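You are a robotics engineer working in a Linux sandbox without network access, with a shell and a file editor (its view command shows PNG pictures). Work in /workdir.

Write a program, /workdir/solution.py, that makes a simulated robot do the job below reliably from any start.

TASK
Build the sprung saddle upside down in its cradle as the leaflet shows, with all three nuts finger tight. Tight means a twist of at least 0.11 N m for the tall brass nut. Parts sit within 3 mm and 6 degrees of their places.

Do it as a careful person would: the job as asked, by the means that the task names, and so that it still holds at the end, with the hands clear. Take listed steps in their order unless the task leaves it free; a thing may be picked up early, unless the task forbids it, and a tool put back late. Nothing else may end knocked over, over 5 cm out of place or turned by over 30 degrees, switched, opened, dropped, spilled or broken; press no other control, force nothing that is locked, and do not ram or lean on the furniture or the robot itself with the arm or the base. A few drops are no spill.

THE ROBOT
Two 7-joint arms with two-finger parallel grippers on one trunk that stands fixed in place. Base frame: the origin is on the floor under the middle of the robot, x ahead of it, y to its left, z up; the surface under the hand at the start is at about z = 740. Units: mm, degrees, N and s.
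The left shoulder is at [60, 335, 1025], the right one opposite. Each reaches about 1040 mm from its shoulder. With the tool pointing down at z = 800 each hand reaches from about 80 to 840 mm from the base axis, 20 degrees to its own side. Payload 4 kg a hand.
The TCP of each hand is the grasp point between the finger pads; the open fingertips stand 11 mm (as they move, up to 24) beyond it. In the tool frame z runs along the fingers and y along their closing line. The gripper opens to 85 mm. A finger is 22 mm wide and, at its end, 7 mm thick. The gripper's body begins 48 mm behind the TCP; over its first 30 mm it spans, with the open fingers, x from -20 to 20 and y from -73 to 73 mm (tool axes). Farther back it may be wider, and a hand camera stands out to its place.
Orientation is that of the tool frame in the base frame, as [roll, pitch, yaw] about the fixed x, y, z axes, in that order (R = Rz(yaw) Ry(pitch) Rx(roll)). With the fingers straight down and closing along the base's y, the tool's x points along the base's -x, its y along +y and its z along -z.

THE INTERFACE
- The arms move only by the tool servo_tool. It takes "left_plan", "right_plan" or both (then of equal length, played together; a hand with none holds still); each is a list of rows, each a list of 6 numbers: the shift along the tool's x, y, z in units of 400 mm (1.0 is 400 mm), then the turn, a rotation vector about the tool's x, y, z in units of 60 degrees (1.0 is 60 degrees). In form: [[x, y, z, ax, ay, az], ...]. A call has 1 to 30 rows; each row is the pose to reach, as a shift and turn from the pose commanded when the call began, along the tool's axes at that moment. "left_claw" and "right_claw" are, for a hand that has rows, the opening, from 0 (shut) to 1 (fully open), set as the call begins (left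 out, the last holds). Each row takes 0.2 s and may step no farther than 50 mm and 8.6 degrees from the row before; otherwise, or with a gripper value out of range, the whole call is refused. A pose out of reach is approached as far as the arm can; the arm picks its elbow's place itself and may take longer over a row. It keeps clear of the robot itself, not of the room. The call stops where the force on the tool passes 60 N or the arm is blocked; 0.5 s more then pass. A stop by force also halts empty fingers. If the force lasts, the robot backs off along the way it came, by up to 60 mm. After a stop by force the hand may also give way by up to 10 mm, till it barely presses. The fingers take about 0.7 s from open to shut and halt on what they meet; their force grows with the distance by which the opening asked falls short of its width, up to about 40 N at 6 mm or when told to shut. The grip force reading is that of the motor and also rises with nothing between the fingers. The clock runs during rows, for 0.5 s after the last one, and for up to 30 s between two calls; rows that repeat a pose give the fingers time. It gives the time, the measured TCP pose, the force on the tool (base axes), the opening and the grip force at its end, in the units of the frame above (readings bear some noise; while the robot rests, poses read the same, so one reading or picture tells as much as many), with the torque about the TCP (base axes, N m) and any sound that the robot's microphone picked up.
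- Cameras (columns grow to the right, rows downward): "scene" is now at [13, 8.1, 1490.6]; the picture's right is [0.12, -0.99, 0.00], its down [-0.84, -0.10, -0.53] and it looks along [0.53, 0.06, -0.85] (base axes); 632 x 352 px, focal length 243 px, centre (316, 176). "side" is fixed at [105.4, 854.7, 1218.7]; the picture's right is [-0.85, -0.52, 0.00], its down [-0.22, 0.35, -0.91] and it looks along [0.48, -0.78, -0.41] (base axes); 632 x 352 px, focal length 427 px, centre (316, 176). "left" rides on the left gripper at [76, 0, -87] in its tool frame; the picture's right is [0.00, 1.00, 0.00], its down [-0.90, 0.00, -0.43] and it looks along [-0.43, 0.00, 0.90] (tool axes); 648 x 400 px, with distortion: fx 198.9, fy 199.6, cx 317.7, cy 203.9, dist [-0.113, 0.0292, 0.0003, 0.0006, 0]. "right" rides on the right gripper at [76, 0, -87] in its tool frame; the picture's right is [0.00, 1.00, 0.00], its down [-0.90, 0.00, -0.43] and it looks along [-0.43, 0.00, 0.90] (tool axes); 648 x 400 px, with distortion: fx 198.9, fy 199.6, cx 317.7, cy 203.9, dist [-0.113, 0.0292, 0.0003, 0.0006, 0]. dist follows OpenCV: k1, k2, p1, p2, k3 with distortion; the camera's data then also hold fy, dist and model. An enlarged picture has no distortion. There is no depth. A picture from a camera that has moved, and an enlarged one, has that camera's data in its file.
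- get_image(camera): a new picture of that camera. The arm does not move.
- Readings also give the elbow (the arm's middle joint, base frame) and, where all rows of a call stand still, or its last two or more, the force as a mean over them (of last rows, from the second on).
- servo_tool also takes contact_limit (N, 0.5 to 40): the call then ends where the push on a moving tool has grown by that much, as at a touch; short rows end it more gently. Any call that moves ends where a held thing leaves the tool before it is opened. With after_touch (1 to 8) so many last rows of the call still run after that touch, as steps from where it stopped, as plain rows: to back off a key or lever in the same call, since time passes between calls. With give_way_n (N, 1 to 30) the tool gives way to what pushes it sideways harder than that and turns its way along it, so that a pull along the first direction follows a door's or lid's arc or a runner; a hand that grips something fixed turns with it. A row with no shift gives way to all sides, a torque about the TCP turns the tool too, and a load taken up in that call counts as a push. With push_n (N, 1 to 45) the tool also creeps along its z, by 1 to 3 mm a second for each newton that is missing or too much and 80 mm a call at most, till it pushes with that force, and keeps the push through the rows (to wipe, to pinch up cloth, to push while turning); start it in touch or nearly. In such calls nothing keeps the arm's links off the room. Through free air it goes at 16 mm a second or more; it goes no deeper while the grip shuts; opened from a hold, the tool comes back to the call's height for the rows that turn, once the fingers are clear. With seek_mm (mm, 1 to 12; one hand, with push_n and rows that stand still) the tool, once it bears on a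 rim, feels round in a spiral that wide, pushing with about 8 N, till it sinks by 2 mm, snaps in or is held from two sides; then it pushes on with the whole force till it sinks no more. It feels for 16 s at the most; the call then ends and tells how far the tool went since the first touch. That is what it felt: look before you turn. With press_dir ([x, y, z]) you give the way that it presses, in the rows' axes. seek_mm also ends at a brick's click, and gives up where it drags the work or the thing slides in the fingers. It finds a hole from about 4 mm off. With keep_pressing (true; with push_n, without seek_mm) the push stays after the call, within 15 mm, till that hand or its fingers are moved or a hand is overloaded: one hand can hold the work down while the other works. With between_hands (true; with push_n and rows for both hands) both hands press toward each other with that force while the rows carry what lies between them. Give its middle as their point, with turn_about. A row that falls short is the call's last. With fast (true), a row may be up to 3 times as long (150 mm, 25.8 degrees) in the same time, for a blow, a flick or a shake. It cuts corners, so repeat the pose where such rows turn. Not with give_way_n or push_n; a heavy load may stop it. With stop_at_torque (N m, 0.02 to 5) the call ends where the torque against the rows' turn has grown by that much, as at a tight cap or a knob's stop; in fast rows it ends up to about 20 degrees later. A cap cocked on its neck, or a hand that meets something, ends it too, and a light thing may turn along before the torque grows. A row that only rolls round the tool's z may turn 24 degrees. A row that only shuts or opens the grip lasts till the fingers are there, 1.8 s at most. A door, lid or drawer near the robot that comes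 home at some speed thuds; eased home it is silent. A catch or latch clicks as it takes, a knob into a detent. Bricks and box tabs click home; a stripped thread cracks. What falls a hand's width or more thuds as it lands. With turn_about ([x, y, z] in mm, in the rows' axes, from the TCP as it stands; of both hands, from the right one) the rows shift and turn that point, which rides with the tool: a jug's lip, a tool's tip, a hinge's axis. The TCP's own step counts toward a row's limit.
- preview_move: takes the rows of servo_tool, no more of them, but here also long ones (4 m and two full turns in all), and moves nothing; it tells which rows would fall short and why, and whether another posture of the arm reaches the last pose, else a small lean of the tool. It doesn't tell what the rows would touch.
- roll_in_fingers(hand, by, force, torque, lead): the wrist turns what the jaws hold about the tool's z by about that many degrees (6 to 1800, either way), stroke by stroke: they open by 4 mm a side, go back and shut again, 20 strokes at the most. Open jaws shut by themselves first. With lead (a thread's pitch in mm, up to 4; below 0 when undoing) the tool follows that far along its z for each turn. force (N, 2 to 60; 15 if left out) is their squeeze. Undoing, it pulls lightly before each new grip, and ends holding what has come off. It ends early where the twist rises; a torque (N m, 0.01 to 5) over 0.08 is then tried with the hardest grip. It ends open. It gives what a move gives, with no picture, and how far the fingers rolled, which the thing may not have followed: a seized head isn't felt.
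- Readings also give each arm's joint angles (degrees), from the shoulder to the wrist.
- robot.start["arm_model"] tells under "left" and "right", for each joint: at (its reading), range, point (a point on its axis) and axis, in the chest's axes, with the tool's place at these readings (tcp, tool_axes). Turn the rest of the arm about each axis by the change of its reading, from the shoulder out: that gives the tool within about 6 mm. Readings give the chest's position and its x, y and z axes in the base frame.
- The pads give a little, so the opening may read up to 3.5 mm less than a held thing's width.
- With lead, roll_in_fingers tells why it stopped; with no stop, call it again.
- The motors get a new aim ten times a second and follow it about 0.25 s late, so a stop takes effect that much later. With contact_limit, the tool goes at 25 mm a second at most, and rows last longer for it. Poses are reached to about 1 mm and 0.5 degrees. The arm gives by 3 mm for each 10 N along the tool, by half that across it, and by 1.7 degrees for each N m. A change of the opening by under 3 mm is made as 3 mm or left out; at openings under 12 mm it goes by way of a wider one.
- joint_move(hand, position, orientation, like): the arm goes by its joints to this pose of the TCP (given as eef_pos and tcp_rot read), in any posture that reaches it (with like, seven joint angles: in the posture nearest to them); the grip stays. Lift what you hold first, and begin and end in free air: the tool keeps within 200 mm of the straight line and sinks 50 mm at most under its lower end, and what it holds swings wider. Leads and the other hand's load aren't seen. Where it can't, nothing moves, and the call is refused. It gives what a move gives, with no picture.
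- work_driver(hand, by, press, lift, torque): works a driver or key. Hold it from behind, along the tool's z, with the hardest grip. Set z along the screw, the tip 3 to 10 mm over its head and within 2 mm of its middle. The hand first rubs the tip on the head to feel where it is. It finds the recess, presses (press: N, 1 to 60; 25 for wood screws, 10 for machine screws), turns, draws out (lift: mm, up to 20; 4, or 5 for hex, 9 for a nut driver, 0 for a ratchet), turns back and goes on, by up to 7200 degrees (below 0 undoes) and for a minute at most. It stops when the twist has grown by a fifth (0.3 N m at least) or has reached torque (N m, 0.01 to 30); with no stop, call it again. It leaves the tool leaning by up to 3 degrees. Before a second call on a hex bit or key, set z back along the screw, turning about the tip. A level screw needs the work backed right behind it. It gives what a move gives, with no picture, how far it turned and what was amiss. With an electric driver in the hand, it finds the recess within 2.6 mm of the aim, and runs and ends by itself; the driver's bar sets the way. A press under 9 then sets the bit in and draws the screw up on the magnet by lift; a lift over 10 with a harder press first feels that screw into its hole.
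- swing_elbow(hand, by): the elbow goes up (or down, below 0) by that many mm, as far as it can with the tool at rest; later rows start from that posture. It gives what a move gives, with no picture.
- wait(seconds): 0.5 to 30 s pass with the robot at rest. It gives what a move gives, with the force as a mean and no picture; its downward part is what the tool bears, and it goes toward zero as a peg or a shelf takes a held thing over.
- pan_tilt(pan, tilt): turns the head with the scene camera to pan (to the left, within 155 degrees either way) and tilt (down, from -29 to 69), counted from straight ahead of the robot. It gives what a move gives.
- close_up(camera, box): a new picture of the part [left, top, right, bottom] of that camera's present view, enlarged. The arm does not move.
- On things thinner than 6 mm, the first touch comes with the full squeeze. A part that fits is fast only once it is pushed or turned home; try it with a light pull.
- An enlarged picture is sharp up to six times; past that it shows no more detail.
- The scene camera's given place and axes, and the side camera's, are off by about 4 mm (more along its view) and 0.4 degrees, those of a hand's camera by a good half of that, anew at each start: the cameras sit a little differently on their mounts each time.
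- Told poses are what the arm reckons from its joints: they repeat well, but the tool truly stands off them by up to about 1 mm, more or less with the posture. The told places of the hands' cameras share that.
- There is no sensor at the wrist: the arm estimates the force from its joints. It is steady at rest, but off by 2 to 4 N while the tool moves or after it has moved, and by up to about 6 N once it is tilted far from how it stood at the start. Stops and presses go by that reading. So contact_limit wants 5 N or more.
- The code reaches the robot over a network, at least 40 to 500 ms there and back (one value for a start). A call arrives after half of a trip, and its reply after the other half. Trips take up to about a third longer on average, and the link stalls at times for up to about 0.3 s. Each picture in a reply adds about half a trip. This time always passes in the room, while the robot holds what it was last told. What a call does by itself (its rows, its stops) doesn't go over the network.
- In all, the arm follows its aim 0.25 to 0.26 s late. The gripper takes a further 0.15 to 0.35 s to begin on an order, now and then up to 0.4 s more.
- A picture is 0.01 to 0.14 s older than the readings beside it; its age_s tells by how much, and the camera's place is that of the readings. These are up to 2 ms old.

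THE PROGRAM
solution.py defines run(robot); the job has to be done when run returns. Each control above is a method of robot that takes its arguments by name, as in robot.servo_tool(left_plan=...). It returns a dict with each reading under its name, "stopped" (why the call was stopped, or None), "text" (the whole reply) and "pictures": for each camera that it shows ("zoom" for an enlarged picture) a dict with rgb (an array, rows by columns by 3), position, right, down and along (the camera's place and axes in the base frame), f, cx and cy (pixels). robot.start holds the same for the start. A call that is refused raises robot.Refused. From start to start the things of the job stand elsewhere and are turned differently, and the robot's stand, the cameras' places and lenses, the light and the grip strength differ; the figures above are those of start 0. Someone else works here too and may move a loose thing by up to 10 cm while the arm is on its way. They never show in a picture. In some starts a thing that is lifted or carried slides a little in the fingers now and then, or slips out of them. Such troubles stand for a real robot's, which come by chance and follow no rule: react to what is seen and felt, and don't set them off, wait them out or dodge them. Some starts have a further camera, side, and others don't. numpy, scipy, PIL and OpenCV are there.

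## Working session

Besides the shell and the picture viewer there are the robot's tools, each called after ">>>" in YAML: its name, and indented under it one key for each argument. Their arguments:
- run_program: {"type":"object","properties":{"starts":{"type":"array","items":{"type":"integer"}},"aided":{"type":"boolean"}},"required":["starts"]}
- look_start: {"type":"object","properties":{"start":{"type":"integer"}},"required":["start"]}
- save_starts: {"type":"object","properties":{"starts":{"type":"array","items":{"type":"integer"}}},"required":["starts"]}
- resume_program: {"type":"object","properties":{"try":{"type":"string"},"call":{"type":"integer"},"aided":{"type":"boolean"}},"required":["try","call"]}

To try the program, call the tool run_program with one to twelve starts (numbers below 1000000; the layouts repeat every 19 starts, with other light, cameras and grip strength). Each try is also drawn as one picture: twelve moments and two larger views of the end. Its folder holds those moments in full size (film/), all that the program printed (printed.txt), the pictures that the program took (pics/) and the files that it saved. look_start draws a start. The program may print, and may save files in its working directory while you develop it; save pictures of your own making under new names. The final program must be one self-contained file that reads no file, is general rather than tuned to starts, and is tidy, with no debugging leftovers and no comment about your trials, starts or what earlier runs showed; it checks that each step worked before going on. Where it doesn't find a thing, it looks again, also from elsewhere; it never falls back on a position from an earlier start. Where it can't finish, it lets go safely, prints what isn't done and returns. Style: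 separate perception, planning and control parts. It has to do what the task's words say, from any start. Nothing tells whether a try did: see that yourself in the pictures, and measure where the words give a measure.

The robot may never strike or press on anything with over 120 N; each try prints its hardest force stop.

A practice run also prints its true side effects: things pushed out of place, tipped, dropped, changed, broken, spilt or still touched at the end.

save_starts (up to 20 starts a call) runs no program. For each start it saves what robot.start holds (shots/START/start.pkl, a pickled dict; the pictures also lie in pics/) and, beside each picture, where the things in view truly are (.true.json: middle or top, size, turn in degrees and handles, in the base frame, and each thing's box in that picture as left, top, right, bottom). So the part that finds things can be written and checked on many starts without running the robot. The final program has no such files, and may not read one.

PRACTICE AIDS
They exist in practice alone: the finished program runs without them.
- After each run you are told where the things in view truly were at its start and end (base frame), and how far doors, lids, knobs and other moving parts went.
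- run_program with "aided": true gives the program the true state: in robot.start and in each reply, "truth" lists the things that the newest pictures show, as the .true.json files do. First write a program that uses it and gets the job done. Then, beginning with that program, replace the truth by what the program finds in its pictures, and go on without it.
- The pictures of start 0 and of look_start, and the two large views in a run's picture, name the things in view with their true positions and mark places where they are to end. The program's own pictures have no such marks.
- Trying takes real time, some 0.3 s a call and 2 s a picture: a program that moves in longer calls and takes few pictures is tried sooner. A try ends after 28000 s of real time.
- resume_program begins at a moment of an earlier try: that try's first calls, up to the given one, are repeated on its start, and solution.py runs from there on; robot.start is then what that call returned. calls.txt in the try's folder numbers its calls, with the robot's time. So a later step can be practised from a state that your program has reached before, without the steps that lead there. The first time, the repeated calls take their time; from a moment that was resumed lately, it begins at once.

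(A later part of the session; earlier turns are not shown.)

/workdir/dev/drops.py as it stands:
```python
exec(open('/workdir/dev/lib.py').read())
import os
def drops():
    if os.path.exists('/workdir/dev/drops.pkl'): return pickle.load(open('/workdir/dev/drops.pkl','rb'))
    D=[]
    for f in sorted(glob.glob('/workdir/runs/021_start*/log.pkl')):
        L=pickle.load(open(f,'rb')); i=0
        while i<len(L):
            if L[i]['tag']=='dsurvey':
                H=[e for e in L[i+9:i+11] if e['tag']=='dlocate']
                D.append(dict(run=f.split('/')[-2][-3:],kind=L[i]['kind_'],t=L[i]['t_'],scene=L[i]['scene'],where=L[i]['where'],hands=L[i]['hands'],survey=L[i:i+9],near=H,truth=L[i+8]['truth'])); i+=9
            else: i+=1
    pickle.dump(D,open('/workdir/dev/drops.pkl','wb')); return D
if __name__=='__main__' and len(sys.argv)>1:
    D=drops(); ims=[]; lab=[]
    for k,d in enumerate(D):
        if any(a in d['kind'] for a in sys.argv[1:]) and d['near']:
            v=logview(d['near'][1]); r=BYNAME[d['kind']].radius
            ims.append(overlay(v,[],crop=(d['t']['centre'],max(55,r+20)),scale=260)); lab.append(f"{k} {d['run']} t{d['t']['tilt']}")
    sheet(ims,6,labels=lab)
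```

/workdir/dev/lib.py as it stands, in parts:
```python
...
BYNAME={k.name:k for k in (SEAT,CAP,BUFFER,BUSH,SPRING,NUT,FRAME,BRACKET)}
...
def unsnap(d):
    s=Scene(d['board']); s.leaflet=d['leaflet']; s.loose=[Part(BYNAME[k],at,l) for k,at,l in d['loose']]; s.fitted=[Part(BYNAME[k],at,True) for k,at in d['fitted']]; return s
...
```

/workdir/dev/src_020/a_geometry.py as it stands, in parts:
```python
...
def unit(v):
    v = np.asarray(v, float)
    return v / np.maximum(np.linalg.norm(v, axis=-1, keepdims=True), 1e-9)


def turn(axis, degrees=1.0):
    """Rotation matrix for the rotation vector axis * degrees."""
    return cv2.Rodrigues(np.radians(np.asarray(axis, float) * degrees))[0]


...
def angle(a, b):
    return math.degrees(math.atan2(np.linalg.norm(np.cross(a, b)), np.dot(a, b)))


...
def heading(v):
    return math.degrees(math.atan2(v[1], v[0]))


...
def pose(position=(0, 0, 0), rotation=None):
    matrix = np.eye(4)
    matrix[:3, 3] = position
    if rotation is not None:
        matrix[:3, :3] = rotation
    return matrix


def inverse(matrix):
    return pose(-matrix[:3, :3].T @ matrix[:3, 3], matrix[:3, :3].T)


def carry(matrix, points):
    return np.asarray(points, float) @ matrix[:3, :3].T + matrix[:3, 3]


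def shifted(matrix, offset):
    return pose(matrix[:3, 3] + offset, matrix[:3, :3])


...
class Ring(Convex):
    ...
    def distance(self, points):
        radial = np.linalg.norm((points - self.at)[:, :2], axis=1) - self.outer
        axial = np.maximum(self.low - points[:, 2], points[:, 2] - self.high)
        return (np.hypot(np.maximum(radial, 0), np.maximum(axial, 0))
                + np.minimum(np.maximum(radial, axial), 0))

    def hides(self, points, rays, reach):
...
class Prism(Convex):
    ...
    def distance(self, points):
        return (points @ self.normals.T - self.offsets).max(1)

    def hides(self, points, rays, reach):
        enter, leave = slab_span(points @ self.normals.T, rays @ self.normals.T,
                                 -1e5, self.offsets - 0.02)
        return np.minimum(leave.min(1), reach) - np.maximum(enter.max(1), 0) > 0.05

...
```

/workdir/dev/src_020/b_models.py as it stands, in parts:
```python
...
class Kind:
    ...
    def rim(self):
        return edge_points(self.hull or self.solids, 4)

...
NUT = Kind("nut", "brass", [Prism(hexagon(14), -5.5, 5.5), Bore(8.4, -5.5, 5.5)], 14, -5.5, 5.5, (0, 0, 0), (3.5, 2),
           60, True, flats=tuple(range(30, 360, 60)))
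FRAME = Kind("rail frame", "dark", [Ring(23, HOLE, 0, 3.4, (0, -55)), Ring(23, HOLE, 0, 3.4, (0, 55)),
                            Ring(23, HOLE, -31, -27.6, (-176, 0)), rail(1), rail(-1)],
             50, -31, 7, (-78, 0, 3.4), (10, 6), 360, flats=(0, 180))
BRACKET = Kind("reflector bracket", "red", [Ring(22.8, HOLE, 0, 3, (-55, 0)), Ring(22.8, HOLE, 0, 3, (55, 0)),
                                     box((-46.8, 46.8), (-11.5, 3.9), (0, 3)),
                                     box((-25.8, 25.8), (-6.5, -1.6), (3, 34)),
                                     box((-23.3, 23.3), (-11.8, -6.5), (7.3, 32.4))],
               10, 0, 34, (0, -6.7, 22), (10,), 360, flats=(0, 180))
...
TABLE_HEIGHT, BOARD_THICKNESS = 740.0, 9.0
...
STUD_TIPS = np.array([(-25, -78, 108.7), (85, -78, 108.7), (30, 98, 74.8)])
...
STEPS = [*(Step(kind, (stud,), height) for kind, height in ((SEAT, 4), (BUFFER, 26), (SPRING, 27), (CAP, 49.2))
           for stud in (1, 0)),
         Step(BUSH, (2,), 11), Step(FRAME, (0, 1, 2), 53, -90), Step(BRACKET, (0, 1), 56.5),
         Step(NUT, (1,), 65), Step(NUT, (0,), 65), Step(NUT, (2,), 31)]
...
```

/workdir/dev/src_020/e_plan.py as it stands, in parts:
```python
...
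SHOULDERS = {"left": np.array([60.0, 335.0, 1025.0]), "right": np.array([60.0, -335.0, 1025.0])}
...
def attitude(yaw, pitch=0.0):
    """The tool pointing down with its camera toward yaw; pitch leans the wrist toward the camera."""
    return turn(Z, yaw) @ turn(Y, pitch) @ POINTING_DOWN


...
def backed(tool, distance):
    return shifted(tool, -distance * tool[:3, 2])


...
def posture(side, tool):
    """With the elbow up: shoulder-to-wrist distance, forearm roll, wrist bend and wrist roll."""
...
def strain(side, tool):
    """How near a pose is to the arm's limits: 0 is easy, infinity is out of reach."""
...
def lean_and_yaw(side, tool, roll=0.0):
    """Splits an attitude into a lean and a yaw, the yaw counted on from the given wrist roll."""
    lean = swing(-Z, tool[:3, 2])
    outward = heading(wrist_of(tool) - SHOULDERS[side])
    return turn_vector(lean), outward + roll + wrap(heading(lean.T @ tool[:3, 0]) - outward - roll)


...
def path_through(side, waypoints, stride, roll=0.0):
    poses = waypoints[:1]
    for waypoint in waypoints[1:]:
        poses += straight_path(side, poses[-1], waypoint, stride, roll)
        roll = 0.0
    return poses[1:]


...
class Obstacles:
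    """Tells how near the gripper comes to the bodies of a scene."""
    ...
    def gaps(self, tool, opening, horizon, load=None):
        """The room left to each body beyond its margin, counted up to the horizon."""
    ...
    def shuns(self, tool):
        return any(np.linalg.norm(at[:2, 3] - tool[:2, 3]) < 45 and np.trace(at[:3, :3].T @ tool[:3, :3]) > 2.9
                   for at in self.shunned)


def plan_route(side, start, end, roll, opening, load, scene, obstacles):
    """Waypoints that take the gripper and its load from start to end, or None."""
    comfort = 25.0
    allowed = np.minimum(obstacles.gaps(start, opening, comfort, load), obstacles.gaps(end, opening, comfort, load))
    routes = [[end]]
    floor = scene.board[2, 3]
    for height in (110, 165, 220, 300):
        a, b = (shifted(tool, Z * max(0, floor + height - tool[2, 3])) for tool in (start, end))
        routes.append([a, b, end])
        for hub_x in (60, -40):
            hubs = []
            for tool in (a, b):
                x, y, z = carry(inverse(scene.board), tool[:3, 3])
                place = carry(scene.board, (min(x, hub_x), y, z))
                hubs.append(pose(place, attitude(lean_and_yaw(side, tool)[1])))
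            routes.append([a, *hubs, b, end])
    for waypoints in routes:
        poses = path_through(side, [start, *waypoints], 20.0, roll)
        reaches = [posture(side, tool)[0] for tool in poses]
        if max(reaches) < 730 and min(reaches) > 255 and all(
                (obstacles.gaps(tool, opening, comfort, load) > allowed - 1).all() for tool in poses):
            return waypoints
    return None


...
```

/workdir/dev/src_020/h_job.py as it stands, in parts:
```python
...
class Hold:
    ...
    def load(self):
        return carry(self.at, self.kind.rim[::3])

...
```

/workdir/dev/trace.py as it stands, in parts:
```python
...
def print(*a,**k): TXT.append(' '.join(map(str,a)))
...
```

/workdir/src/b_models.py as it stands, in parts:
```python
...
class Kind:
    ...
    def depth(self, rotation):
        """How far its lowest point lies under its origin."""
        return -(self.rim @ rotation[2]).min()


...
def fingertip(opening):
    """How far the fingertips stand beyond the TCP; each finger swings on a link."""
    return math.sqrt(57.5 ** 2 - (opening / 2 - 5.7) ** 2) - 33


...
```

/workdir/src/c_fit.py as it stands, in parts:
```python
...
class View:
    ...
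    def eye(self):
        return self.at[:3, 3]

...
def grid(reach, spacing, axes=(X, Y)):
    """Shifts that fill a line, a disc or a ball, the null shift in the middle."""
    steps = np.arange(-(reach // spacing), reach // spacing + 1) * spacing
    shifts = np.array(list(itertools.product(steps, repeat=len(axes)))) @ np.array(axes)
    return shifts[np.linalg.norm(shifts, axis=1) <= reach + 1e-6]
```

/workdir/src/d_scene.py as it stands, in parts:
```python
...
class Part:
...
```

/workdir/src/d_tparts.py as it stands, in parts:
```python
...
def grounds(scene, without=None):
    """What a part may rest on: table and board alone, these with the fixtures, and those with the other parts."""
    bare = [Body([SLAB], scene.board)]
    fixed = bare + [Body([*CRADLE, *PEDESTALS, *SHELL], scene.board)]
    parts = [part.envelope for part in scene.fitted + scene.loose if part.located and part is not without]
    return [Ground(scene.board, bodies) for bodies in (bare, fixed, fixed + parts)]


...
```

```bash
cd /workdir/dev; cat trace.py; echo ------; cat t18.py; echo ------; cat lib.py; echo -----; cat x_data.py; cat build.py
```

```text
# ---- dev only: tracing
import pickle,traceback,sys,time as _time
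np.set_printoptions(precision=2,suppress=True,linewidth=200)
LOG=[]; RIG=[]; ELB=[]; TXT=[]; _print=print
def print(*a,**k): TXT.append(' '.join(map(str,a)))
def now(): return '%6.1f'%RIG[0].readings['time'] if RIG else ''
def sh(T): return np.r_[T[:3,3],turn_vector(T[:3,:3])]
def keep(tag,v,**kw):
    LOG.append(dict(tag=tag,t=now(),pic=dict(rgb=cv2.imencode('.jpg',v.rgb,[1,97,cv2.IMWRITE_JPEG_SAMPLING_FACTOR,cv2.IMWRITE_JPEG_SAMPLING_FACTOR_444])[1],f=v.f,cx=v.centre[0]+.5,cy=v.centre[1]+.5),carrier=v.carrier,mount=v.mount,**({'opening':v.opening} if hasattr(v,'opening') else {}),truth=RIG[0].readings.get('truth'),**kw))
    return len(LOG)-1
def truth_of(kind,p):
    T=[t for t in RIG[0].readings.get('truth',[]) if kind.name.split()[-1] in t['name'] and (kind is not SPRING or 'coil' in t['name'])]
    if not T: return ''
    t=min(T,key=lambda t:np.linalg.norm(np.array(t['centre'])-p)); return f"| true {np.array(t['centre'])-p} tilt {t['tilt']}"
def after(owner,name):
    def deco(fn):
        old=owner[name] if isinstance(owner,dict) else getattr(owner,name)
        def new(*a,**k):
            r=old(*a,**k); fn(r,*a,**k); return r
        owner.__setitem__(name,new) if isinstance(owner,dict) else setattr(owner,name,new)
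    return deco
def before(owner,name):
    def deco(fn):
        old=getattr(owner,name)
        def new(*a,**k):
            fn(*a,**k); return old(*a,**k)
        setattr(owner,name,new)
    return deco
G=globals(); SC=[]
def rel(p): return (np.array(p)-SC[0].board[:3,3]).round(0)
def snap(s): return dict(board=s.board,leaflet=s.leaflet,loose=[(p.kind.name,p.at,p.located) for p in s.loose],fitted=[(p.kind.name,p.at) for p in s.fitted])
@after(Rig,'__init__')
def _(r,self,robot): RIG.append(self)
@after(Scene,'__init__')
def _(r,self,board): SC[:]=[self]
@after(Arm,'look')
def _(v,self,*a): v.opening=self.opening
@after(Rig,'call')
def _(r,self,control,**k):
    for side in ('left','right'):
        if side+'_elbow' in r: ELB.append((r['time'],side,control,*r[side+'_elbow'],*r[side+'_eef_pos'],*r[side+'_joint angles']))
    odd=[l for l in r['text'].split('\n') if 'leant' in l or 'sound' in l or 'thud' in l]
    if odd: print(now(),'   !!',control,odd,'elbows',r.get('left_elbow'),r.get('right_elbow'))
    if r.get('stopped') or control in('roll_in_fingers','joint_move','swing_elbow') or 'seek_mm' in k:
        side=k.get('hand') or ('left' if 'left_plan' in k else 'right')
        print(now(),'   *',control,{a:b for a,b in k.items() if 'plan' not in a and 'press' not in a},'->',r.get('stopped'),rel(r[side+'_eef_pos']) if SC else '','z',r[side+'_eef_pos'][2],'F',r[side+'_ft_force'],'w',r[side+'_grip_width'],[l for l in r['text'].split('\n') if not l.startswith(('left','right','chest','head','time','truth'))][:4] if control!='servo_tool' or 'seek_mm' in k else '')
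for _n in ('find_board','find_leaflet'):
    after(G,_n)(lambda f,v,*a,_n=_n: print(now(),_n,'%.2f'%f.score,sh(f.at),'#',keep(_n,v,at=f.at)))
@after(G,'find_pads')
def _(r,v,o): print(now(),'pads %.2f'%r[1],'#',keep('pads',v))
@after(G,'find_saddle')
def _(r,V,*a): print(now(),'saddle %.2f'%r[1].score,sh(r[1].at),'#',[keep('saddle',v,at=r[1].at) for v in V])
@after(G,'find_board_again')
def _(f,v,b,fr): print(now(),'board_again %.2f'%f.score,sh(inverse(b)@f.at),'#',keep('board',v,at=f.at))
_spot=spot_parts
def spot_parts(V,s):
    n=len(s.loose); st=snap(s); _spot(V,s)
    print(now(),'spot',' '.join(f'{p.kind.name.split()[-1]}{rel(p.at[:3,3])}' for p in s.loose[n:]),'#',[keep('spot',v,scene=st) for v in V][0])
@after(G,'locate')
def _(f,V,s,part,reach): print(now(),'  locate',part.kind.name,'%.2f'%f.score,rel(f.at[:3,3]),'moved',f.at[:3,3]-part.at[:3,3],'tilt %.0f'%angle(f.at[:3,2],Z),'colour',[round(float(colour_share(v,s,Body(part.kind.hull or part.kind.solids,f.at),part.kind.colour)),2) for v in V],truth_of(part.kind,f.at[:3,3]),'#',[keep('locate',v,kind=part.kind.name,at=f.at,guess=part.at,scene=snap(s)) for v in V][0])
@after(G,'find_again')
def _(f,v,part,o): print(now(),'  again %.2f'%f.score,f.at[:3,3]-part.at[:3,3],truth_of(part.kind,f.at[:3,3]),'#',keep('again',v,kind=part.kind.name,at=f.at,guess=part.at))
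@after(G,'find_held')
def _(f,v,kind,e,along): print(now(),'  held %.2f'%f.score,(f.at[:3,3]-e[:3,3])@v.carrier[:3,:3],turn_vector(f.at[:3,:3]@e[:3,:3].T)@v.carrier[:3,:3],'w',v.opening,truth_of(kind,f.at[:3,3]),'#',keep('held',v,kind=kind.name,at=f.at,guess=e))
@after(G,'find_studs')
def _(f,V,b,studs,o): print(now(),'  studs %.2f'%f.score,sh(inverse(b)@f.at)[[0,1,5]],'#',[keep('stud',v,studs=studs,at=f.at) for v in V][0])
@after(G,'find_fitted')
def _(f,v,kind,place,h,o): print(now(),'  fitted',kind.name,'%.2f'%f.score,f.at[:3,3]-place[:3,3],truth_of(kind,place[:3,3]),'#',keep('fitted',v,kind=kind.name,at=f.at,guess=place,scene=snap(SC[0])))
for _n in ('plan_fitting','plan_standing'):
    after(G,_n)(lambda p,s,part,step,fees,_n=_n: print(now(),'--',_n,step,rel(part.at[:3,3]),p and f'{p.side} cost {p.cost:.1f} lean {angle(p.pick[:3,2],-Z):.0f}/{angle(p.put[:3,2],-Z):.0f} drop {p.drop} to {rel(p.put[:3,3])}'))
@after(Fitter,'lower')
def _(r,self,hold,end,*a): print(now(),'  lowered',hold.arm.at[:3,3]-end[:3,3],hold.arm.reading('ft_force'))
@before(Builder,'recover')
def _(self,step,h): print(now(),'HITCH',step,h,rel(self.pilot.working.at[:3,3]),'w',self.pilot.working.opening)
@after(Builder,'recover')
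def _(r,self,step,h): print(now(),'TRUTH',[(rel(t['centre']).tolist(),t['tilt'],t['yaw']) for t in self.pilot.rig.readings.get('truth',[]) if step.kind.name.split()[-1] in t['name'] and (step.kind is not SPRING or 'coil' in t['name'])])
@after(Scout,'track_board')
def _(r,self): print(now(),'TRUTH ALL',[(t['name'].split()[-1],rel(t['centre']).astype(int).tolist(),t['tilt']) for t in self.rig.readings.get('truth',[])])
_run=run
def run(robot):
    t=_time.time()
    try: (G.get('dev_run') or _run)(robot)
    except Exception: print(traceback.format_exc()); _print(TXT[-1][-300:])
    print(now(),'END real %.0f'%(_time.time()-t))
    _print(TXT[-2][:200],TXT[-1]); open('trace.txt','w').write('\n'.join(TXT)+'\n')
    pickle.dump(ELB,open('elb.pkl','wb')); pickle.dump(LOG,open('log.pkl','wb'))
------
argv=__import__('sys').argv; __name__='x'
exec(open('/workdir/dev/t17.py').read()); exec(open('/workdir/dev/drops.py').read())
D=drops(); S=surveys(); res={}
for k,d in enumerate(D):
    if argv[1:] and not any(a==str(k) or a in d['kind'] for a in argv[1:]): continue
    kind=BYNAME[d['kind']]; sc=unsnap(d['scene']); sc.rests=[]; c=np.array(d['t']['centre'],float); t0=time.time()
    G=[Glance(logview(e),sc,HANDS,logview(b)) for e,b in zip(d['survey'][:8],S[int(d['run'])])]
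    R=sightings(G,sc,kind); off=[np.linalg.norm(carry(f.at,kind.middle)-c) for f in R]; t1=time.time()
    good=[i for i,o in enumerate(off) if o<12+kind.radius/3]
    line=f"{k} {kind.name[-7:]} t{d['t']['tilt']} rank {good[:1]} scores {np.array([f.score for f in R[:3]])} off {np.array(off[:3]).round()} {t1-t0:.0f}s"
    if d['near']:
        V=[logview(e) for e in d['near']]; p=Part(kind,R[good[0]].at if good else centred(kind,c+[8,-8,0],np.eye(3))); sc.loose.append(p)
        f=locate(V,sc,p); p.at=f.at; res[k]=f
        line+=f" | near {f.score:.2f} err {(p.middle-c).round(1)} tilt {p.tilt:.0f} col {[round(float(colour_share(v,sc,p)),2) for v in V]} {time.time()-t1:.0f}s"
    print(line,flush=True)
pickle.dump({k:f.at for k,f in res.items()},open(f'/workdir/dev/res_{argv[1] if argv[1:] else "all"}.pkl','wb'))
------
import glob,pickle,sys,time
for _f in sorted(glob.glob('/workdir/src/[a-y]_*.py')): exec(compile(open(_f).read(),_f,'exec'))
np.set_printoptions(precision=2,suppress=True,linewidth=160)
def overlay(view, bodies, step=1.0, crop=None, scale=1, others=(), gamma=0.8):
    im=np.ascontiguousarray((255*(view.rgb[:,:,::-1]/255.)**gamma).astype(np.uint8)); o=np.zeros(2)
    if crop is not None:
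        P,r=crop; c=view.pixels(np.array(P,float)); r=r/view.mm_per_pixel(np.array(P,float))
        scale=scale/(2*r); o=c-r
        M=np.array([[scale,0,-o[0]*scale],[0,scale,-o[1]*scale]]); n=int(round(2*r*scale))
        im=cv2.warpAffine(im,M,(n,n),flags=cv2.INTER_CUBIC)
    elif scale!=1: im=cv2.warpAffine(im,np.array([[scale,0,0],[0,scale,0.]]),(int(im.shape[1]*scale),int(im.shape[0]*scale)),flags=cv2.INTER_CUBIC)
    for k,b in enumerate(bodies):
        _,px,_=view.outline(b,step,others)
        for p in (px-o)*scale: cv2.circle(im,(int(p[0]*16),int(p[1]*16)),10,[(255,0,255),(255,255,0),(0,255,0)][k%3],-1,cv2.LINE_AA,4)
    return im
def sheet(ims,cols,out='/workdir/dev/m1.png',labels=None):
    h=max(i.shape[0] for i in ims); w=max(i.shape[1] for i in ims); rows=(len(ims)+cols-1)//cols
    M=np.zeros((rows*h,cols*w,3),np.uint8)
    for k,i in enumerate(ims):
        M[k//cols*h:k//cols*h+i.shape[0],k%cols*w:k%cols*w+i.shape[1]]=i
        if labels: cv2.putText(M,str(labels[k]),(k%cols*w+3,k//cols*h+14),0,0.45,(0,255,255),1)
    cv2.imwrite(out,M)
def show(T): return np.round(T[:3,3],2), np.round(turn_vector(T[:3,:3]),2)
def plane(view, O, U, V, ur, vr, s=4., grid=10, gamma=.7):
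    us=np.arange(ur[0],ur[1],1/s); vs=np.arange(vr[0],vr[1],1/s)
    uu,vv=np.meshgrid(us,vs)
    P=np.array(O,float)+uu[...,None]*np.array(U,float)+vv[...,None]*np.array(V,float)
    px=view.pixels(P).astype(np.float32)
    im=cv2.remap((255*(view.rgb[:,:,::-1]/255.)**gamma).astype(np.uint8),px,None,cv2.INTER_CUBIC)
    if grid:
        o=im.copy()
        for u in range(int(np.ceil(ur[0]/grid))*grid,int(ur[1]),grid):
            x=int((u-ur[0])*s); cv2.line(o,(x,0),(x,o.shape[0]),(0,255,255),1)
        for v in range(int(np.ceil(vr[0]/grid))*grid,int(vr[1]),grid):
            y=int((v-vr[0])*s); cv2.line(o,(0,y),(o.shape[1],y),(0,255,255),1)
        im=cv2.addWeighted(im,.8,o,.2,0)
        for u in range(int(np.ceil(ur[0]/grid/2))*grid*2,int(ur[1]),grid*2): cv2.putText(im,str(u),(int((u-ur[0])*s),10),0,.35,(0,0,255))
        for v in range(int(np.ceil(vr[0]/grid/2))*grid*2,int(vr[1]),grid*2): cv2.putText(im,str(v),(0,int((v-vr[0])*s)),0,.35,(0,0,255))
    return im
def fit_dims(views, make, p0, sig, reaches=(3,3,2,2,1,1,.7,.7,.5,.5), step=0.7, others=()):
    """make(params dict)->list of Body. Fits params by moving edge samples (nearest neighbour correspondence)."""
    keys=[k for k in sig]; p=dict(p0)
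    from scipy.spatial import cKDTree
    for reach in reaches:
        A=[];b=[];W=[]
        for v in views:
            for bi,body in enumerate(make(p)):
                pts,off,sl,w=edge_equations(v,body,step,reach,others)
                if not len(pts): continue
                def allpts(B):
                    e=carry(inverse(B.at),v.eye); ed=[x for s in B.solids for x in s.edges(e,step)]
                    return carry(B.at,np.vstack([x[0] for x in ed]))
                base=allpts(body); idx=cKDTree(base).query(pts)[1]; J=[]
                for k in keys:
                    for h in (1e-4,-1e-4):
                        q=dict(p); q[k]+=h; n=allpts(make(q)[bi])
                        if len(n)==len(base): break
                    J.append(((n-base)[idx]*sl).sum(1)/h if len(n)==len(base) else np.zeros(len(idx)))
                A.append(np.array(J).T); b.append(off); W.append(w)
        A=np.vstack(A); b=np.concatenate(b); W=np.concatenate(W)
        S=np.diag([1/sig[k]**2 for k in keys]); d=np.array([p[k]-p0[k] for k in keys])
        x=np.linalg.solve(A.T@(A*W[:,None])/.09+S,A.T@(b*W)/.09-S@d)
        for k,dx in zip(keys,x): p[k]+=dx
    print('score',np.sqrt(W).mean(),{k:round(float(p[k]),2) for k in keys})
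    return p
def logs(pattern='00[67]_start*'):
    for f in sorted(glob.glob(f'/workdir/runs/{pattern}/log.pkl')):
        D=pickle.load(open(f,'rb')); D['name']=f.split('/')[-2]; yield D
CIT=pose((75.75,0,-86.5),turn(Y,-25.47)@turn(Z,90))
def handview(e,mount=None):
    v=View(e['pic'],e['tool'],CIT@(pose() if mount is None else mount),[Body(fingers(e['opening']+.5),e['tool'])]); return v
def headview(e,mount=None): return View(e['pic'],told_pose(e['pic']),pose() if mount is None else mount)
exec(open('/workdir/dev/truthlib.py').read())
def layout(s):
    import json
    seen={}
    for f in glob.glob(f'/workdir/shots/{s}/pics/*.true.json'):
        for t in json.load(open(f))['things']: seen[(t['name'],tuple(t['centre']))]=t
    return list(seen.values())
def unjpg(p): return dict(p,rgb=cv2.imdecode(p['rgb'],1)) if p['rgb'].ndim<3 else p
def logview(e): return View(unjpg(e['pic']),e['carrier'],e['mount'],[Body(fingers(e['opening']+.5),e['carrier'])] if 'opening' in e else [])
BYNAME={k.name:k for k in (SEAT,CAP,BUFFER,BUSH,SPRING,NUT,FRAME,BRACKET)}
def logsheet(run,tags=None,cols=4,scale=.5,sel=slice(None),out='/workdir/dev/m1.png'):
    L=[e for e in pickle.load(open(f'/workdir/runs/{run}/log.pkl','rb')) if tags is None or e['tag'] in tags][sel]; ims=[]
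    for e in L:
        v=logview(e); b=[Body(BYNAME[e['kind']].solids,e['at'])] if 'kind' in e else [Body([s for k in e['studs'] for s in stud_end(*STUD_TIPS[k])],e['at'])] if 'studs' in e else []
        ims.append(overlay(v,b,step=5*v.mm_per_pixel(b[0].at[:3,3])/scale if b else 1,scale=scale))
    sheet(ims,cols,out,labels=[e['tag'] for e in L])

def load(run):
    return pickle.load(open(glob.glob(f'/workdir/runs/{run}*/log.pkl')[0],'rb'))
def unsnap(d):
    s=Scene(d['board']); s.leaflet=d['leaflet']; s.loose=[Part(BYNAME[k],at,l) for k,at,l in d['loose']]; s.fitted=[Part(BYNAME[k],at,True) for k,at in d['fitted']]; return s
def pics(run,idx,cols=3,scale=.66,marks=True,out='/workdir/dev/m1.png'):
    L=load(run); ims=[]
    for i in idx:
        e=L[i]; v=logview(e); b=[Body(BYNAME[e['kind']].solids,e['at'])] if 'kind' in e else [Body([s for k in e['studs'] for s in stud_end(*STUD_TIPS[k])],e['at'])] if 'studs' in e else []
        ims.append(overlay(v,b if marks else [],step=7*v.mm_per_pixel(b[0].at[:3,3])/scale if b else 1,scale=scale))
    sheet(ims,cols,out,labels=[f"{i} {L[i]['tag']} {L[i]['t']}" for i in idx])
-----
def dev_run(robot):
    rng=np.random.default_rng(int(abs(robot.start['left_eef_pos'][0]*1000+robot.start['right_eef_pos'][1]*77))%100000)
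    mode=rng.integers(4); print('MODE',mode)
    upto={0:0,1:0,2:9,3:10}[mode]
    todo=list(STEPS[:upto]); b=Builder(Pilot(Rig(robot)),todo); b.MOST_TRIES=5
    try: b.build()
    except Stuck as e: print('stuck',e)
    sc=b.scene; b.scout.survey()
    steps={0:[0,1,6,7,9,10],1:[6,0,7,1,10,9],2:[9,10,11],3:[10,11,12,13]}[mode]; known=set()
    dropped=[]
    for k in steps:
        step=STEPS[k]; kind=step.kind
        try:
            cands=[p for p in sc.parts(kind) if p not in dropped]
            if not cands: continue
            part=cands[0]
            if not part.located: b.scout.inspect(part)
            if part not in sc.loose: continue
            plan=plan_fitting(sc,part,step,b.pilot.fees())
            if not plan: continue
            was=[t['centre'] for t in b.pilot.rig.readings['truth'] if kind.name.split()[-1] in t['name']]
            try:
                hold=b.fitter.take(part,plan); arm=hold.arm; ob=Obstacles(sc)
                post=raised_clear(lookout(shifted(plan.put,Z*((2 if kind is NUT else headroom(step))-plan.drop)),step),hold.opening,hold.load,ob)
                route=plan_route(arm.side,arm.at,post,arm.roll,arm.opening,hold.load,sc,ob)
                poses=path_through(arm.side,[arm.aim,*route],22,arm.roll); n=int(rng.integers(1,len(poses)))
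                if not arm.follow(poses[:n]): arm.follow((poses[n:]+poses[-1:]*4)[:4],kind.width+14)
            except Hitch as h: print('hitch',h)
            arm=b.pilot.working; arm.set_opening(kind.width+20); b.fitter.hold=None; where=arm.at[:3,3]
            if part in sc.loose: sc.loose.remove(part)
            b.pilot.park()
            V=[b.scout.head.look(carry(sc.board,(x,y,10)),125) for x,y in itertools.product((-80,170),(-555,-185,185,555))]
            v=b.scout.board_view(); T=[t for t in b.pilot.rig.readings['truth'] if kind.name.split()[-1] in t['name']]
            others=[p.at[:3,3] for p in sc.loose+sc.fitted if p.kind is kind]
            T=[t for t in T if all(np.linalg.norm(np.array(t['centre'])-o)>9 for o in others)]
            if not T: print('lost',kind.name); continue
            t=T[0]; c=np.array(t['centre'],float); st=snap(sc); hands=[a.at for a in b.pilot.rig.arms.values()]
            i=[keep('dsurvey',x,scene=st,kind_=kind.name,t_=t,where=where,hands=hands) for x in V+[v]][0]
            p=Part(kind,pose(c)@pose(-kind.middle,None)); 
            if kind.keyed: p.at=pose(c,turn(Z,t['yaw']+(0 if kind is FRAME else 0)))@pose(-kind.middle)
            sc.loose.append(p); dropped.append(p)
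            H=b.scout.hand_views(c,240+(kind.radius-25 if kind.keyed else 0),[(25,22),(5,-22)],max(50,kind.radius+25))
            j=[keep('dlocate',x,scene=st,kind_=kind.name,t_=t,where=where) for x in H]
            print(now(),'DROP',kind.name,'from',rel(where),'to',rel(c),t['tilt'],t['yaw'],'#',i,j)
        except Hitch as h: print('hitch2',h)
import glob,sys
s='\n\n'.join(open(f).read() for f in sorted(glob.glob('/workdir/src/[a-y]_*.py')))
for extra in sys.argv[1:]: s+='\n\n'+open(extra).read()
open('/workdir/solution.py','w').write(s)
compile(s,'solution.py','exec')
```

```bash
cd /workdir/dev; cat drops.py; tail -3 o2.txt; cat /tmp/bash_jobs.1000/64ca5704c0d0/rc 2>/dev/null; ls /workdir/runs | tail -30; df -h /workdir | tail -1
```

```text
exec(open('/workdir/dev/lib.py').read())
import os
def drops():
    if os.path.exists('/workdir/dev/drops.pkl'): return pickle.load(open('/workdir/dev/drops.pkl','rb'))
    D=[]
    for f in sorted(glob.glob('/workdir/runs/021_start*/log.pkl')):
        L=pickle.load(open(f,'rb')); i=0
        while i<len(L):
            if L[i]['tag']=='dsurvey':
                H=[e for e in L[i+9:i+11] if e['tag']=='dlocate']
                D.append(dict(run=f.split('/')[-2][-3:],kind=L[i]['kind_'],t=L[i]['t_'],scene=L[i]['scene'],where=L[i]['where'],hands=L[i]['hands'],survey=L[i:i+9],near=H,truth=L[i+8]['truth'])); i+=9
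            else: i+=1
    pickle.dump(D,open('/workdir/dev/drops.pkl','wb')); return D
if __name__=='__main__' and len(sys.argv)>1:
    D=drops(); ims=[]; lab=[]
    for k,d in enumerate(D):
        if any(a in d['kind'] for a in sys.argv[1:]) and d['near']:
            v=logview(d['near'][1]); r=BYNAME[d['kind']].radius
            ims.append(overlay(v,[],crop=(d['t']['centre'],max(55,r+20)),scale=260)); lab.append(f"{k} {d['run']} t{d['t']['tilt']}")
    sheet(ims,6,labels=lab)
42 l frame t14 rank [0] scores [0.43 0.4  0.29] off [7. 1. 2.] 35s | near 0.69 err [ 0.2 -0.7 -0.5] tilt 14 col [0.91, 0.74] 20s
43 bracket t8 rank [0] scores [0.45 0.39 0.27] off [ 31.  29. 585.] 27s | near 0.51 err [ 0.5 -0.5 -0.4] tilt 8 col [0.09, 0.18] 21s
44 bracket t180 rank [] scores [0.29 0.28 0.22] off [408. 153.  63.] 42s | near 0.32 err [  6.6  20.9 -45.3] tilt 98 col [0.15, 0.0] 32s
0
018_start19
018_start20
018_start21
018_start42
019_start27
019_start42
020_start0
020_start1
020_start10
020_start12
020_start19
020_start2
020_start23
020_start3
020_start5
020_start6
020_start7
020_start9
021_start100
021_start101
021_start102
021_start103
021_start104
021_start105
021_start106
021_start107
021_start108
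021_start109
021_start110
021_start111
/dev/vda        252G  4.1G   78G   6% /
```

```bash
cd /workdir; python3 - <<'E'
p='src/e_plan.py'; s=open(p).read()
a=s.index('def plan_route(')
s=s[:a]+'''def routes(side, start, end, board):
    """Lists of waypoints from start to end, the shortest first."""
    def upright(tool, place):
        return pose(place, attitude(lean_and_yaw(side, tool)[1]))

    def near_side(tool, limit):
        x, y, z = carry(inverse(board), tool[:3, 3])
        return upright(tool, carry(board, (min(x, limit), y, z)))

    def round_shoulder(tool, radius):
        outward = (tool[:3, 3] - SHOULDERS[side]) * (1, 1, 0)
        return upright(tool, tool[:3, 3] - outward + radius * unit(outward))

    yield [end]
    for height in (110, 165, 220, 300):
        a, b = (shifted(tool, Z * max(0, board[2, 3] + height - tool[2, 3])) for tool in (start, end))
        yield [a, b, end]
        for via, size in ((near_side, 60), (near_side, -40), (round_shoulder, 420)):
            yield [a, via(a, size), via(b, size), b, end]
        yield [round_shoulder(a, 420), round_shoulder(b, 420), end]


def plan_route(side, start, end, roll, opening, load, scene):
    """Waypoints that take the gripper and its load from start to end, or None."""
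    obstacles, comfort = Obstacles(scene), 25.0
    allowed = np.minimum(obstacles.gaps(start, opening, comfort, load), obstacles.gaps(end, opening, comfort, load))
    least = min(255, posture(side, start)[0] - 5)
    for waypoints in routes(side, start, end, scene.board):
        poses = path_through(side, [start, *waypoints], 20.0, roll)
        if all(least < posture(side, tool)[0] < 730 for tool in poses) and all(
                (obstacles.gaps(tool, opening, comfort, load) > allowed - 1).all() for tool in poses):
            return waypoints
    return None


def viewpoint(camera, target, distance, yaw, pitch, ahead, aside=0.0):
    """The tool pose from which its camera sees target so many degrees ahead (to the fingers) and aside."""
    rotation = attitude(yaw, pitch)
    ray = rotation @ unit([-math.tan(math.radians(ahead)), math.tan(math.radians(aside)), 1])
    return pose(target - distance * ray - rotation @ camera[:3, 3], rotation)


def plan_views(side, camera, target, distance, directions, obstacles, screens=(), yaws=range(-120, 121, 30)):
    """Tool poses of one attitude that see the target past the screens, in these (ahead, aside)
    directions, and their cost."""
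    outward = heading(target - SHOULDERS[side])
    patch = target + grid(14, 7) + 3 * Z
    options = []
    for yaw, pitch, farther in itertools.product(yaws, (0, -12, 12, -25, 25, -38, 38), (0, 60)):
        tools = [viewpoint(camera, target, distance + farther, outward + yaw, pitch, *direction) for direction in directions]
        cost = np.mean([strain(side, tool) for tool in tools]) + abs(pitch) / 10 + farther / 20
        if cost < math.inf and screens:
            cost += 6 * np.mean([np.any([body.hides(patch, (tool @ camera)[:3, 3]) for body in screens], 0) for tool in tools])
        options.append((cost, tools))
    for cost, tools in sorted(options, key=lambda option: option[0]):
        if cost < math.inf and all(obstacles.gaps(tool, 60, 20).min() >= 19 and not obstacles.shuns(tool) for tool in tools):
            return cost, tools
    return math.inf, None


def raised_clear(tool, opening, load, obstacles):
    """The pose, raised as far as it takes to have room round the gripper and its load."""
    for _ in range(30):
        if obstacles.gaps(tool, opening, 8, load).min() >= 4:
            break
        tool = shifted(tool, 4 * Z)
    return tool


def way_out(tool, opening, load, obstacles):
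    """The least level shift after which nothing overhangs the load."""
    for shift in sorted(grid(30, 6), key=np.linalg.norm):
        if obstacles.gaps(shifted(tool, shift + 3 * Z), opening, 4).min() > -1 and all(
                obstacles.gaps(shifted(tool, shift + rise * Z), opening, 4, load).min() > -2 for rise in (14, 26, 38)):
            return shift
    return np.zeros(3)


# ======================================================================================
# Planning: how to take a part and where to put it
# ======================================================================================

APPROACH = 55.0
STEEPEST_LEAN = 55.0
LEANS = range(-54, 55, 9)


@dataclass
class Transfer:
    """A way to move a part: the tool's poses as it takes the part and as it lets go."""
    side: str
    grip: Grip
    pick: np.ndarray
    opening: float
    put: np.ndarray
    drop: float     # how far the part falls when it is let go
    cost: float


def grip_frame(grip, spin):
    """The frame of a grip in that of its part."""
    return pose(grip.point, turn(X, 90 * grip.endwise) @ turn(Z, spin))


def grasp(grip, pitch, bite, slide):
    """The tool's pose in the frame of a grip."""
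    rotation = attitude(0, pitch)
    return pose(-rotation @ (slide, 0, fingertip(grip.width) - bite), rotation)


def grip_frames(part, grip, exact):
    """(frame, spin, cost) for each way that the pads may close on a part; unless the grasp has to
    be exact, a nut may be taken by its corners."""
    kind, ends = part.kind, [part.at]
    if kind.two_ended and not grip.endwise and part.tilt > 70:
        ends.append(part.at @ pose(rotation=turn(Y, 180)))
    for end in ends:
        spins = [(spin, 0.0) for spin in grip.spins or ()]
        if not (grip.spins and (exact or kind.keyed or grip.endwise)):
            level = heading(-end[2, :2]) if abs(end[2, 2]) < 0.995 else 0.0
            spins += [(level + spin, 1.5 * bool(grip.spins)) for spin in range(0, 360, 15)]
        for spin, cost in spins:
            frame = end @ grip_frame(grip, spin)
            if abs(frame[2, 1]) < 0.7:
                yield frame, spin * kind.keyed, cost + 4 * abs(frame[2, 1])


def pick_options(part, grips, sides, pitches, exact, places):
    """(least cost in all, cost, tool, the grasp's terms) for each grasp within reach, cheapest first."""
    slides = (0,) if part.kind is NUT and exact else (0, 3.5, -3.5, 7, -7)
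    options = []
    for grip in grips:
        for (frame, spin, cost), pitch in itertools.product(grip_frames(part, grip, exact), pitches):
            tool = frame @ grasp(grip, pitch, grip.bites[0], 0)
            lean = angle(tool[:3, 2], -Z)
            for side, fee in sides.items() if lean <= STEEPEST_LEAN else ():
                effort = cost + fee + (lean / 40) ** 2 + max(strain(side, tool), strain(side, backed(tool, APPROACH)))
                for least, _ in places(side, grip, spin, pitch)[:1] if effort < math.inf else ():
                    for (rank, bite), slide in itertools.product(enumerate(grip.bites), slides):
                        own = effort + rank + abs(slide) / (2 if exact else 4)
                        options.append((own + least, own, frame @ grasp(grip, pitch, bite, slide),
                                        (side, grip, spin, pitch, bite, slide)))
    return sorted(options, key=lambda option: option[0])


def plan_transfer(part, grips, sides, pitches, exact, places, obstacles):
    """The best way to take a part to one of the places; places(side, grip, spin, pitch) lists
    (cost, the grip's frame there), cheapest first."""
    @functools.cache
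    def best_put(side, grip, spin, pitch, bite, slide):
        best = math.inf, None, 0
        for cost, place in places(side, grip, spin, pitch):
            if cost >= best[0]:
                break
            for drop in (0, 2, 4, 6):
                tool = shifted(place @ grasp(grip, pitch, bite, slide), Z * drop)
                crowding = obstacles.crowding(tool, grip.width)
                if crowding < math.inf:
                    total = cost + drop / 2 + crowding + obstacles.crowding(tool, grip.width + 10)
                    best = min(best, (total, tool, drop), key=lambda option: option[0])
                    break
        return best

    best, tried = None, 0
    for least, cost, tool, terms in pick_options(part, grips, sides, pitches, exact, places):
        side, grip = terms[:2]
        if best and (least >= best.cost or tried > 40):
            break
        if obstacles.crowding(tool, grip.width) == math.inf:
            continue
        room, opening = min((max(obstacles.crowding(backed(tool, back), grip.width + play) for back in (0, 25, APPROACH))
                             + 10 / play, grip.width + play) for play in (14, 8))
        if room < math.inf:
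            put_cost, put, drop = best_put(*terms)
            tried += put_cost < math.inf
            if cost + room + put_cost < (best.cost if best else math.inf):
                best = Transfer(side, grip, tool, opening, put, drop, cost + room + put_cost)
    return best


def headroom(step):
    """How far over its place a part is clear of its studs."""
    return STUD_TIPS[step.studs[0], 2] - step.place[2, 3] + (0 if step.kind is FRAME else step.kind.depth(np.eye(3)))


def lookout(tool, step):
    """From over its place, where the hand goes to see the studs past the part."""
    aside = {FRAME: 25 * X, BRACKET: 25 * Y}.get(step.kind, (step.kind.width / 2 + 18) * X)
    return shifted(tool, 12 * Z - tool[:3, :3] @ aside * (1, 1, 0))


def plan_fitting(scene, part, step, sides):
    """A way to take the part straight to its place on the saddle, or None."""
    kind, goal = part.kind, scene.board @ step.place
    if kind.two_ended and part.tilt > 3 and not part.perch:
        return None
    if kind is NUT:
        goal = shifted(goal, Z * (headroom(step) - 2))

    @functools.cache
    def places(side, grip, spin, pitch):
        found = []
        for yaw in [spin] if kind.keyed else range(0, 360, 15):
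            frame = goal @ grip_frame(grip, yaw)
            tool = frame @ grasp(grip, pitch, grip.bites[0], 0)
            over = shifted(tool, Z * (2 if kind is NUT else headroom(step)))
            effort = max(strain(side, at) for at in (tool, shifted(over, 12 * Z), lookout(over, step)))
            found.append((effort + abs(pitch) / 5, frame))
        return sorted((place for place in found if place[0] < math.inf), key=lambda place: place[0])

    pitches = (0,) if kind is NUT else (0, 10, -10, 20, -20, 30, -30)
    return plan_transfer(part, kind.grips[:1], sides, pitches, True, places, Obstacles(scene, part))


def free_spots(scene, part, step):
    """Clear spots on the board from which an arm can take a part to its place, with a cost."""
    bodies = scene.bodies(without=part)[2:]
    over = scene.board @ step.place
    spots = []
    for x, y in itertools.product(range(-110, 111, 44), range(-370, 371, 37)):
        point = carry(scene.board, (x, y, 0))
        room = min(body.distance(point[None] + 12 * Z)[0] for body in bodies)
        onward = min(sum(strain(side, pose(at + height * Z, attitude(heading(at - SHOULDERS[side]))))
                         for at, height in ((point, 20), (point, 90), (over[:3, 3], headroom(step) + 45)))
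                     for side in SHOULDERS)
        if room > part.kind.width / 2 + 25 and onward < math.inf:
            spots.append((onward + 40 / room + np.linalg.norm(point - part.at[:3, 3]) / 500, point))
    return sorted(spots, key=lambda spot: spot[0])


def release_cost(kind, rotation):
    """What it costs to let go of a part at this rotation: little if it ends upright, much if it only lies still."""
    off = angle(rotation[2], turn(kind.rests[0])[2])
    off = min(off, 180 - off) if kind.two_ended else off
    if off <= kind.topple:
        return off / 6
    return 20 if any(abs(off - np.linalg.norm(rest)) < 10 for rest in kind.rests[1:]) else math.inf


def plan_standing(scene, part, step, sides):
    """A way to stand the part upright on a clear spot of the board, or at least to lay it there; or None."""
    kind, spots, ground = part.kind, free_spots(scene, part, step)[:20], grounds(scene, part)[-1]

    @functools.cache
    def reachable(side, lean):
        found = []
        for (cost, point), yaw in itertools.product(spots, range(0, 360, 30)):
            tool = pose(point + 20 * Z, attitude(yaw, lean))
            found.append((cost + (lean / 40) ** 2 + max(strain(side, tool), strain(side, shifted(tool, 50 * Z))), point, yaw))
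        return [spot for spot in found if spot[0] < math.inf]

    @functools.cache
    def places(side, grip, spin, pitch):
        frame, options, found = grip_frame(grip, spin), [], []
        for lean in LEANS:
            rotation = turn(Y, lean - pitch) @ frame[:3, :3].T
            fee = release_cost(kind, rotation)
            if fee < math.inf:
                options += [(cost + fee, point, yaw, rotation) for cost, point, yaw in reachable(side, lean)]
        for cost, point, yaw, rotation in sorted(options, key=lambda option: option[0])[:200]:
            rotation = turn(Z, yaw) @ rotation
            at = pose(point - rotation @ grip.point * (1, 1, 0) + Z * kind.depth(rotation), rotation)
            if len(found) < 24 and np.abs(ground.level(carry(at, 1.1 * kind.rim)) - point[2]).max() < 1 + BOARD_THICKNESS * kind.keyed:
                found.append((cost, at @ frame))
        return found

    return plan_transfer(part, kind.grips, sides, range(-180, 180, 9), False, places, Obstacles(scene, part))
'''
open(p,'w').write(s)
E
cat > dev/t19.py <<'E'
argv=__import__('sys').argv; __name__='x'
exec(open('/workdir/dev/drops.py').read())
D=drops(); R={**pickle.load(open('/workdir/dev/res_seat.pkl','rb')),**pickle.load(open('/workdir/dev/res_frame.pkl','rb'))}
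for k,d in enumerate(D):
    if k not in R or argv[1:] and not any(a==str(k) or a in d['kind'] for a in argv[1:]): continue
    kind=BYNAME[d['kind']]; sc=unsnap(d['scene']); p=Part(kind,R[k],True); sc.loose.append(p)
    sc.loose=[q for q in sc.loose if q is p or not (q.kind.keyed and not q.located)]
    for q in sc.loose: q.located=True
    step=[s for s in STEPS if s.kind is kind][0]; line=f"{k} {kind.name[-7:]} t{p.tilt:.0f} {carry(inverse(sc.board),p.middle).round()}"
    for f in (plan_fitting,plan_standing):
        t=time.time(); pl=f(sc,p,step,dict(left=0,right=0))
        line+=f" | {time.time()-t:.0f}s "+(f"{pl.side} g{kind.grips.index(pl.grip)} c{pl.cost:.1f} lean {angle(pl.pick[:3,2],-Z):.0f}/{angle(pl.put[:3,2],-Z):.0f} -> t{angle((pl.put@inverse(pl.pick)@p.at)[:3,2],Z):.0f} drop {pl.drop} out {way_out(pl.pick,pl.grip.width,carry(inverse(pl.pick)@p.at,kind.rim[::3]),Obstacles(sc,p))[:2]}" if pl else 'None')
        if pl: break
    print(line,flush=True)
E
cd dev; time python3 t19.py
```

```text
0 l frame t8 [ -0. 149.  24.] | 0s left g0 c1.6 lean 8/0 -> t0 drop 0 out [0. 0.]
1 bracket t87 [-13. 300.  11.] | 0s None | 5s left g1 c8.9 lean 42/45 -> t0 drop 0 out [0. 0.]
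2 nut t0 [ -38. -383.    5.] | 0s right g0 c2.7 lean 0/0 -> t0 drop 0 out [0. 0.]
3 bracket t109 [14. 23. 50.] | 0s None | 3s None
4 nut t0 [ -95. -143.    5.] | 0s right g0 c2.9 lean 0/0 -> t0 drop 0 out [0. 0.]
5 nut t0 [ -48. -166.    5.] | 0s right g0 c3.8 lean 0/0 -> t0 drop 0 out [0. 0.]
6 ng seat t16 [  37. -179.   10.] | 4s left g0 c8.7 lean 16/0 -> t0 drop 2 out [0. 0.]
7 ng seat t0 [ -50. -207.    3.] | 4s None | 8s None
8 ing cap t28 [  51. -200.    9.] | 3s None | 8s None
9 ing cap t50 [ -13. -150.   16.] | 1s None | 6s None
10 l frame t11 [29. 36. 47.] | 0s left g0 c1.1 lean 11/0 -> t0 drop 0 out [0. 0.]
11 bracket t90 [ -4. 200.  11.] | 0s None | 3s right g1 c17.3 lean 45/45 -> t0 drop 4 out [0. 0.]
12 ing cap t0 [  55. -100.   43.] | 1s right g0 c2.2 lean 0/0 -> t0 drop 0 out [0. 0.]
13 ng seat t180 [  50. -104.   45.] | 0s None | 9s None
14 ing cap t69 [ -47. -126.   20.] | 0s None | 9s left g0 c11.5 lean 15/36 -> t18 drop 0 out [0. 0.]
15 ng seat t48 [  34. -163.   19.] | 3s right g0 c10.7 lean 48/0 -> t0 drop 2 out [0. 0.]
16 bracket t0 [ 15. 170.  16.] | 0s left g0 c6.2 lean 0/0 -> t0 drop 0 out [0. 0.]
17 l frame t10 [34. 50. 50.] | 0s left g0 c1.5 lean 10/0 -> t0 drop 0 out [0. 0.]
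18 bracket t0 [ 11. 174.  16.] | 0s left g0 c3.9 lean 0/0 -> t0 drop 0 out [0. 0.]
19 l frame t27 [38. 77. 38.] | 0s left g0 c9.3 lean 23/10 -> t0 drop 0 out [0. 0.]
20 bracket t113 [-81.  10.   5.] | 0s None | 4s left g1 c23.5 lean 4/0 -> t117 drop 0 out [0. 0.]
21 nut t0 [ 33. -87.  45.] | 0s right g0 c2.6 lean 0/0 -> t0 drop 0 out [0. 0.]
22 l frame t4 [  6. 129.  25.] | 0s left g0 c5.1 lean 4/0 -> t0 drop 0 out [0. 0.]
23 bracket t90 [ -3. 218.  11.] | 0s None | 3s left g1 c23.3 lean 18/0 -> t108 drop 0 out [0. 0.]
24 nut t0 [-101. -221.    5.] | 0s right g0 c3.4 lean 0/0 -> t0 drop 0 out [0. 0.]
25 l frame t40 [ -5. 162.  27.] | 0s left g0 c9.8 lean 45/20 -> t0 drop 0 out [0. 0.]
26 bracket t87 [ 26. -68.  52.] | 0s None | 3s None
27 nut t90 [  23. -155.    7.] | 0s None | 8s None
28 ing cap t34 [  40. -186.   11.] | 5s left g0 c10.2 lean 24/10 -> t0 drop 0 out [0. 0.]
29 ing cap t27 [  55. -234.    9.] | 3s right g0 c13.2 lean 36/10 -> t0 drop 0 out [0. 0.]
30 bracket t90 [  9. 287.  11.] | 0s None | 3s None
31 l frame t4 [  2. 138.  25.] | 0s left g0 c2.6 lean 4/0 -> t0 drop 0 out [0. 0.]
32 ing cap t21 [  39. -176.    7.] | 1s right g0 c4.9 lean 21/0 -> t0 drop 0 out [0. 0.]
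33 ng seat t36 [  51. -160.   23.] | 5s right g0 c10.7 lean 26/10 -> t0 drop 2 out [0. 0.]
34 ing cap t0 [  -5. -168.    4.] | 3s right g0 c6.5 lean 0/0 -> t0 drop 0 out [0. 0.]
35 ng seat t180 [ -57. -139.    3.] | 0s None | 11s right g0 c27.0 lean 0/9 -> t171 drop 0 out [0. 0.]
36 bracket t86 [-19. 259.  12.] | 0s None | 3s None
37 l frame t0 [15. 93. 28.] | 0s None | 3s None
38 ng seat t0 [  30. -209.   16.] | 1s left g0 c6.4 lean 0/0 -> t0 drop 4 out [0. 0.]
39 ng seat t0 [ -45. -170.    4.] | 5s None | 9s None
40 ing cap t22 [  42. -178.    7.] | 2s left g0 c5.9 lean 12/10 -> t0 drop 0 out [0. 0.]
41 ing cap t22 [  21. -168.    8.] | 6s None | 11s None
42 l frame t14 [-16. 219.  11.] | 0s left g0 c1.0 lean 14/0 -> t0 drop 0 out [0. 0.]
43 bracket t8 [  6. 157.  23.] | 0s left g0 c5.6 lean 8/0 -> t0 drop 0 out [0. 0.]
44 bracket t98 [ 37. -57.  37.] | 0s None | 3s None
real	2m41.470s
user	2m40.252s
sys	0m0.377s
```

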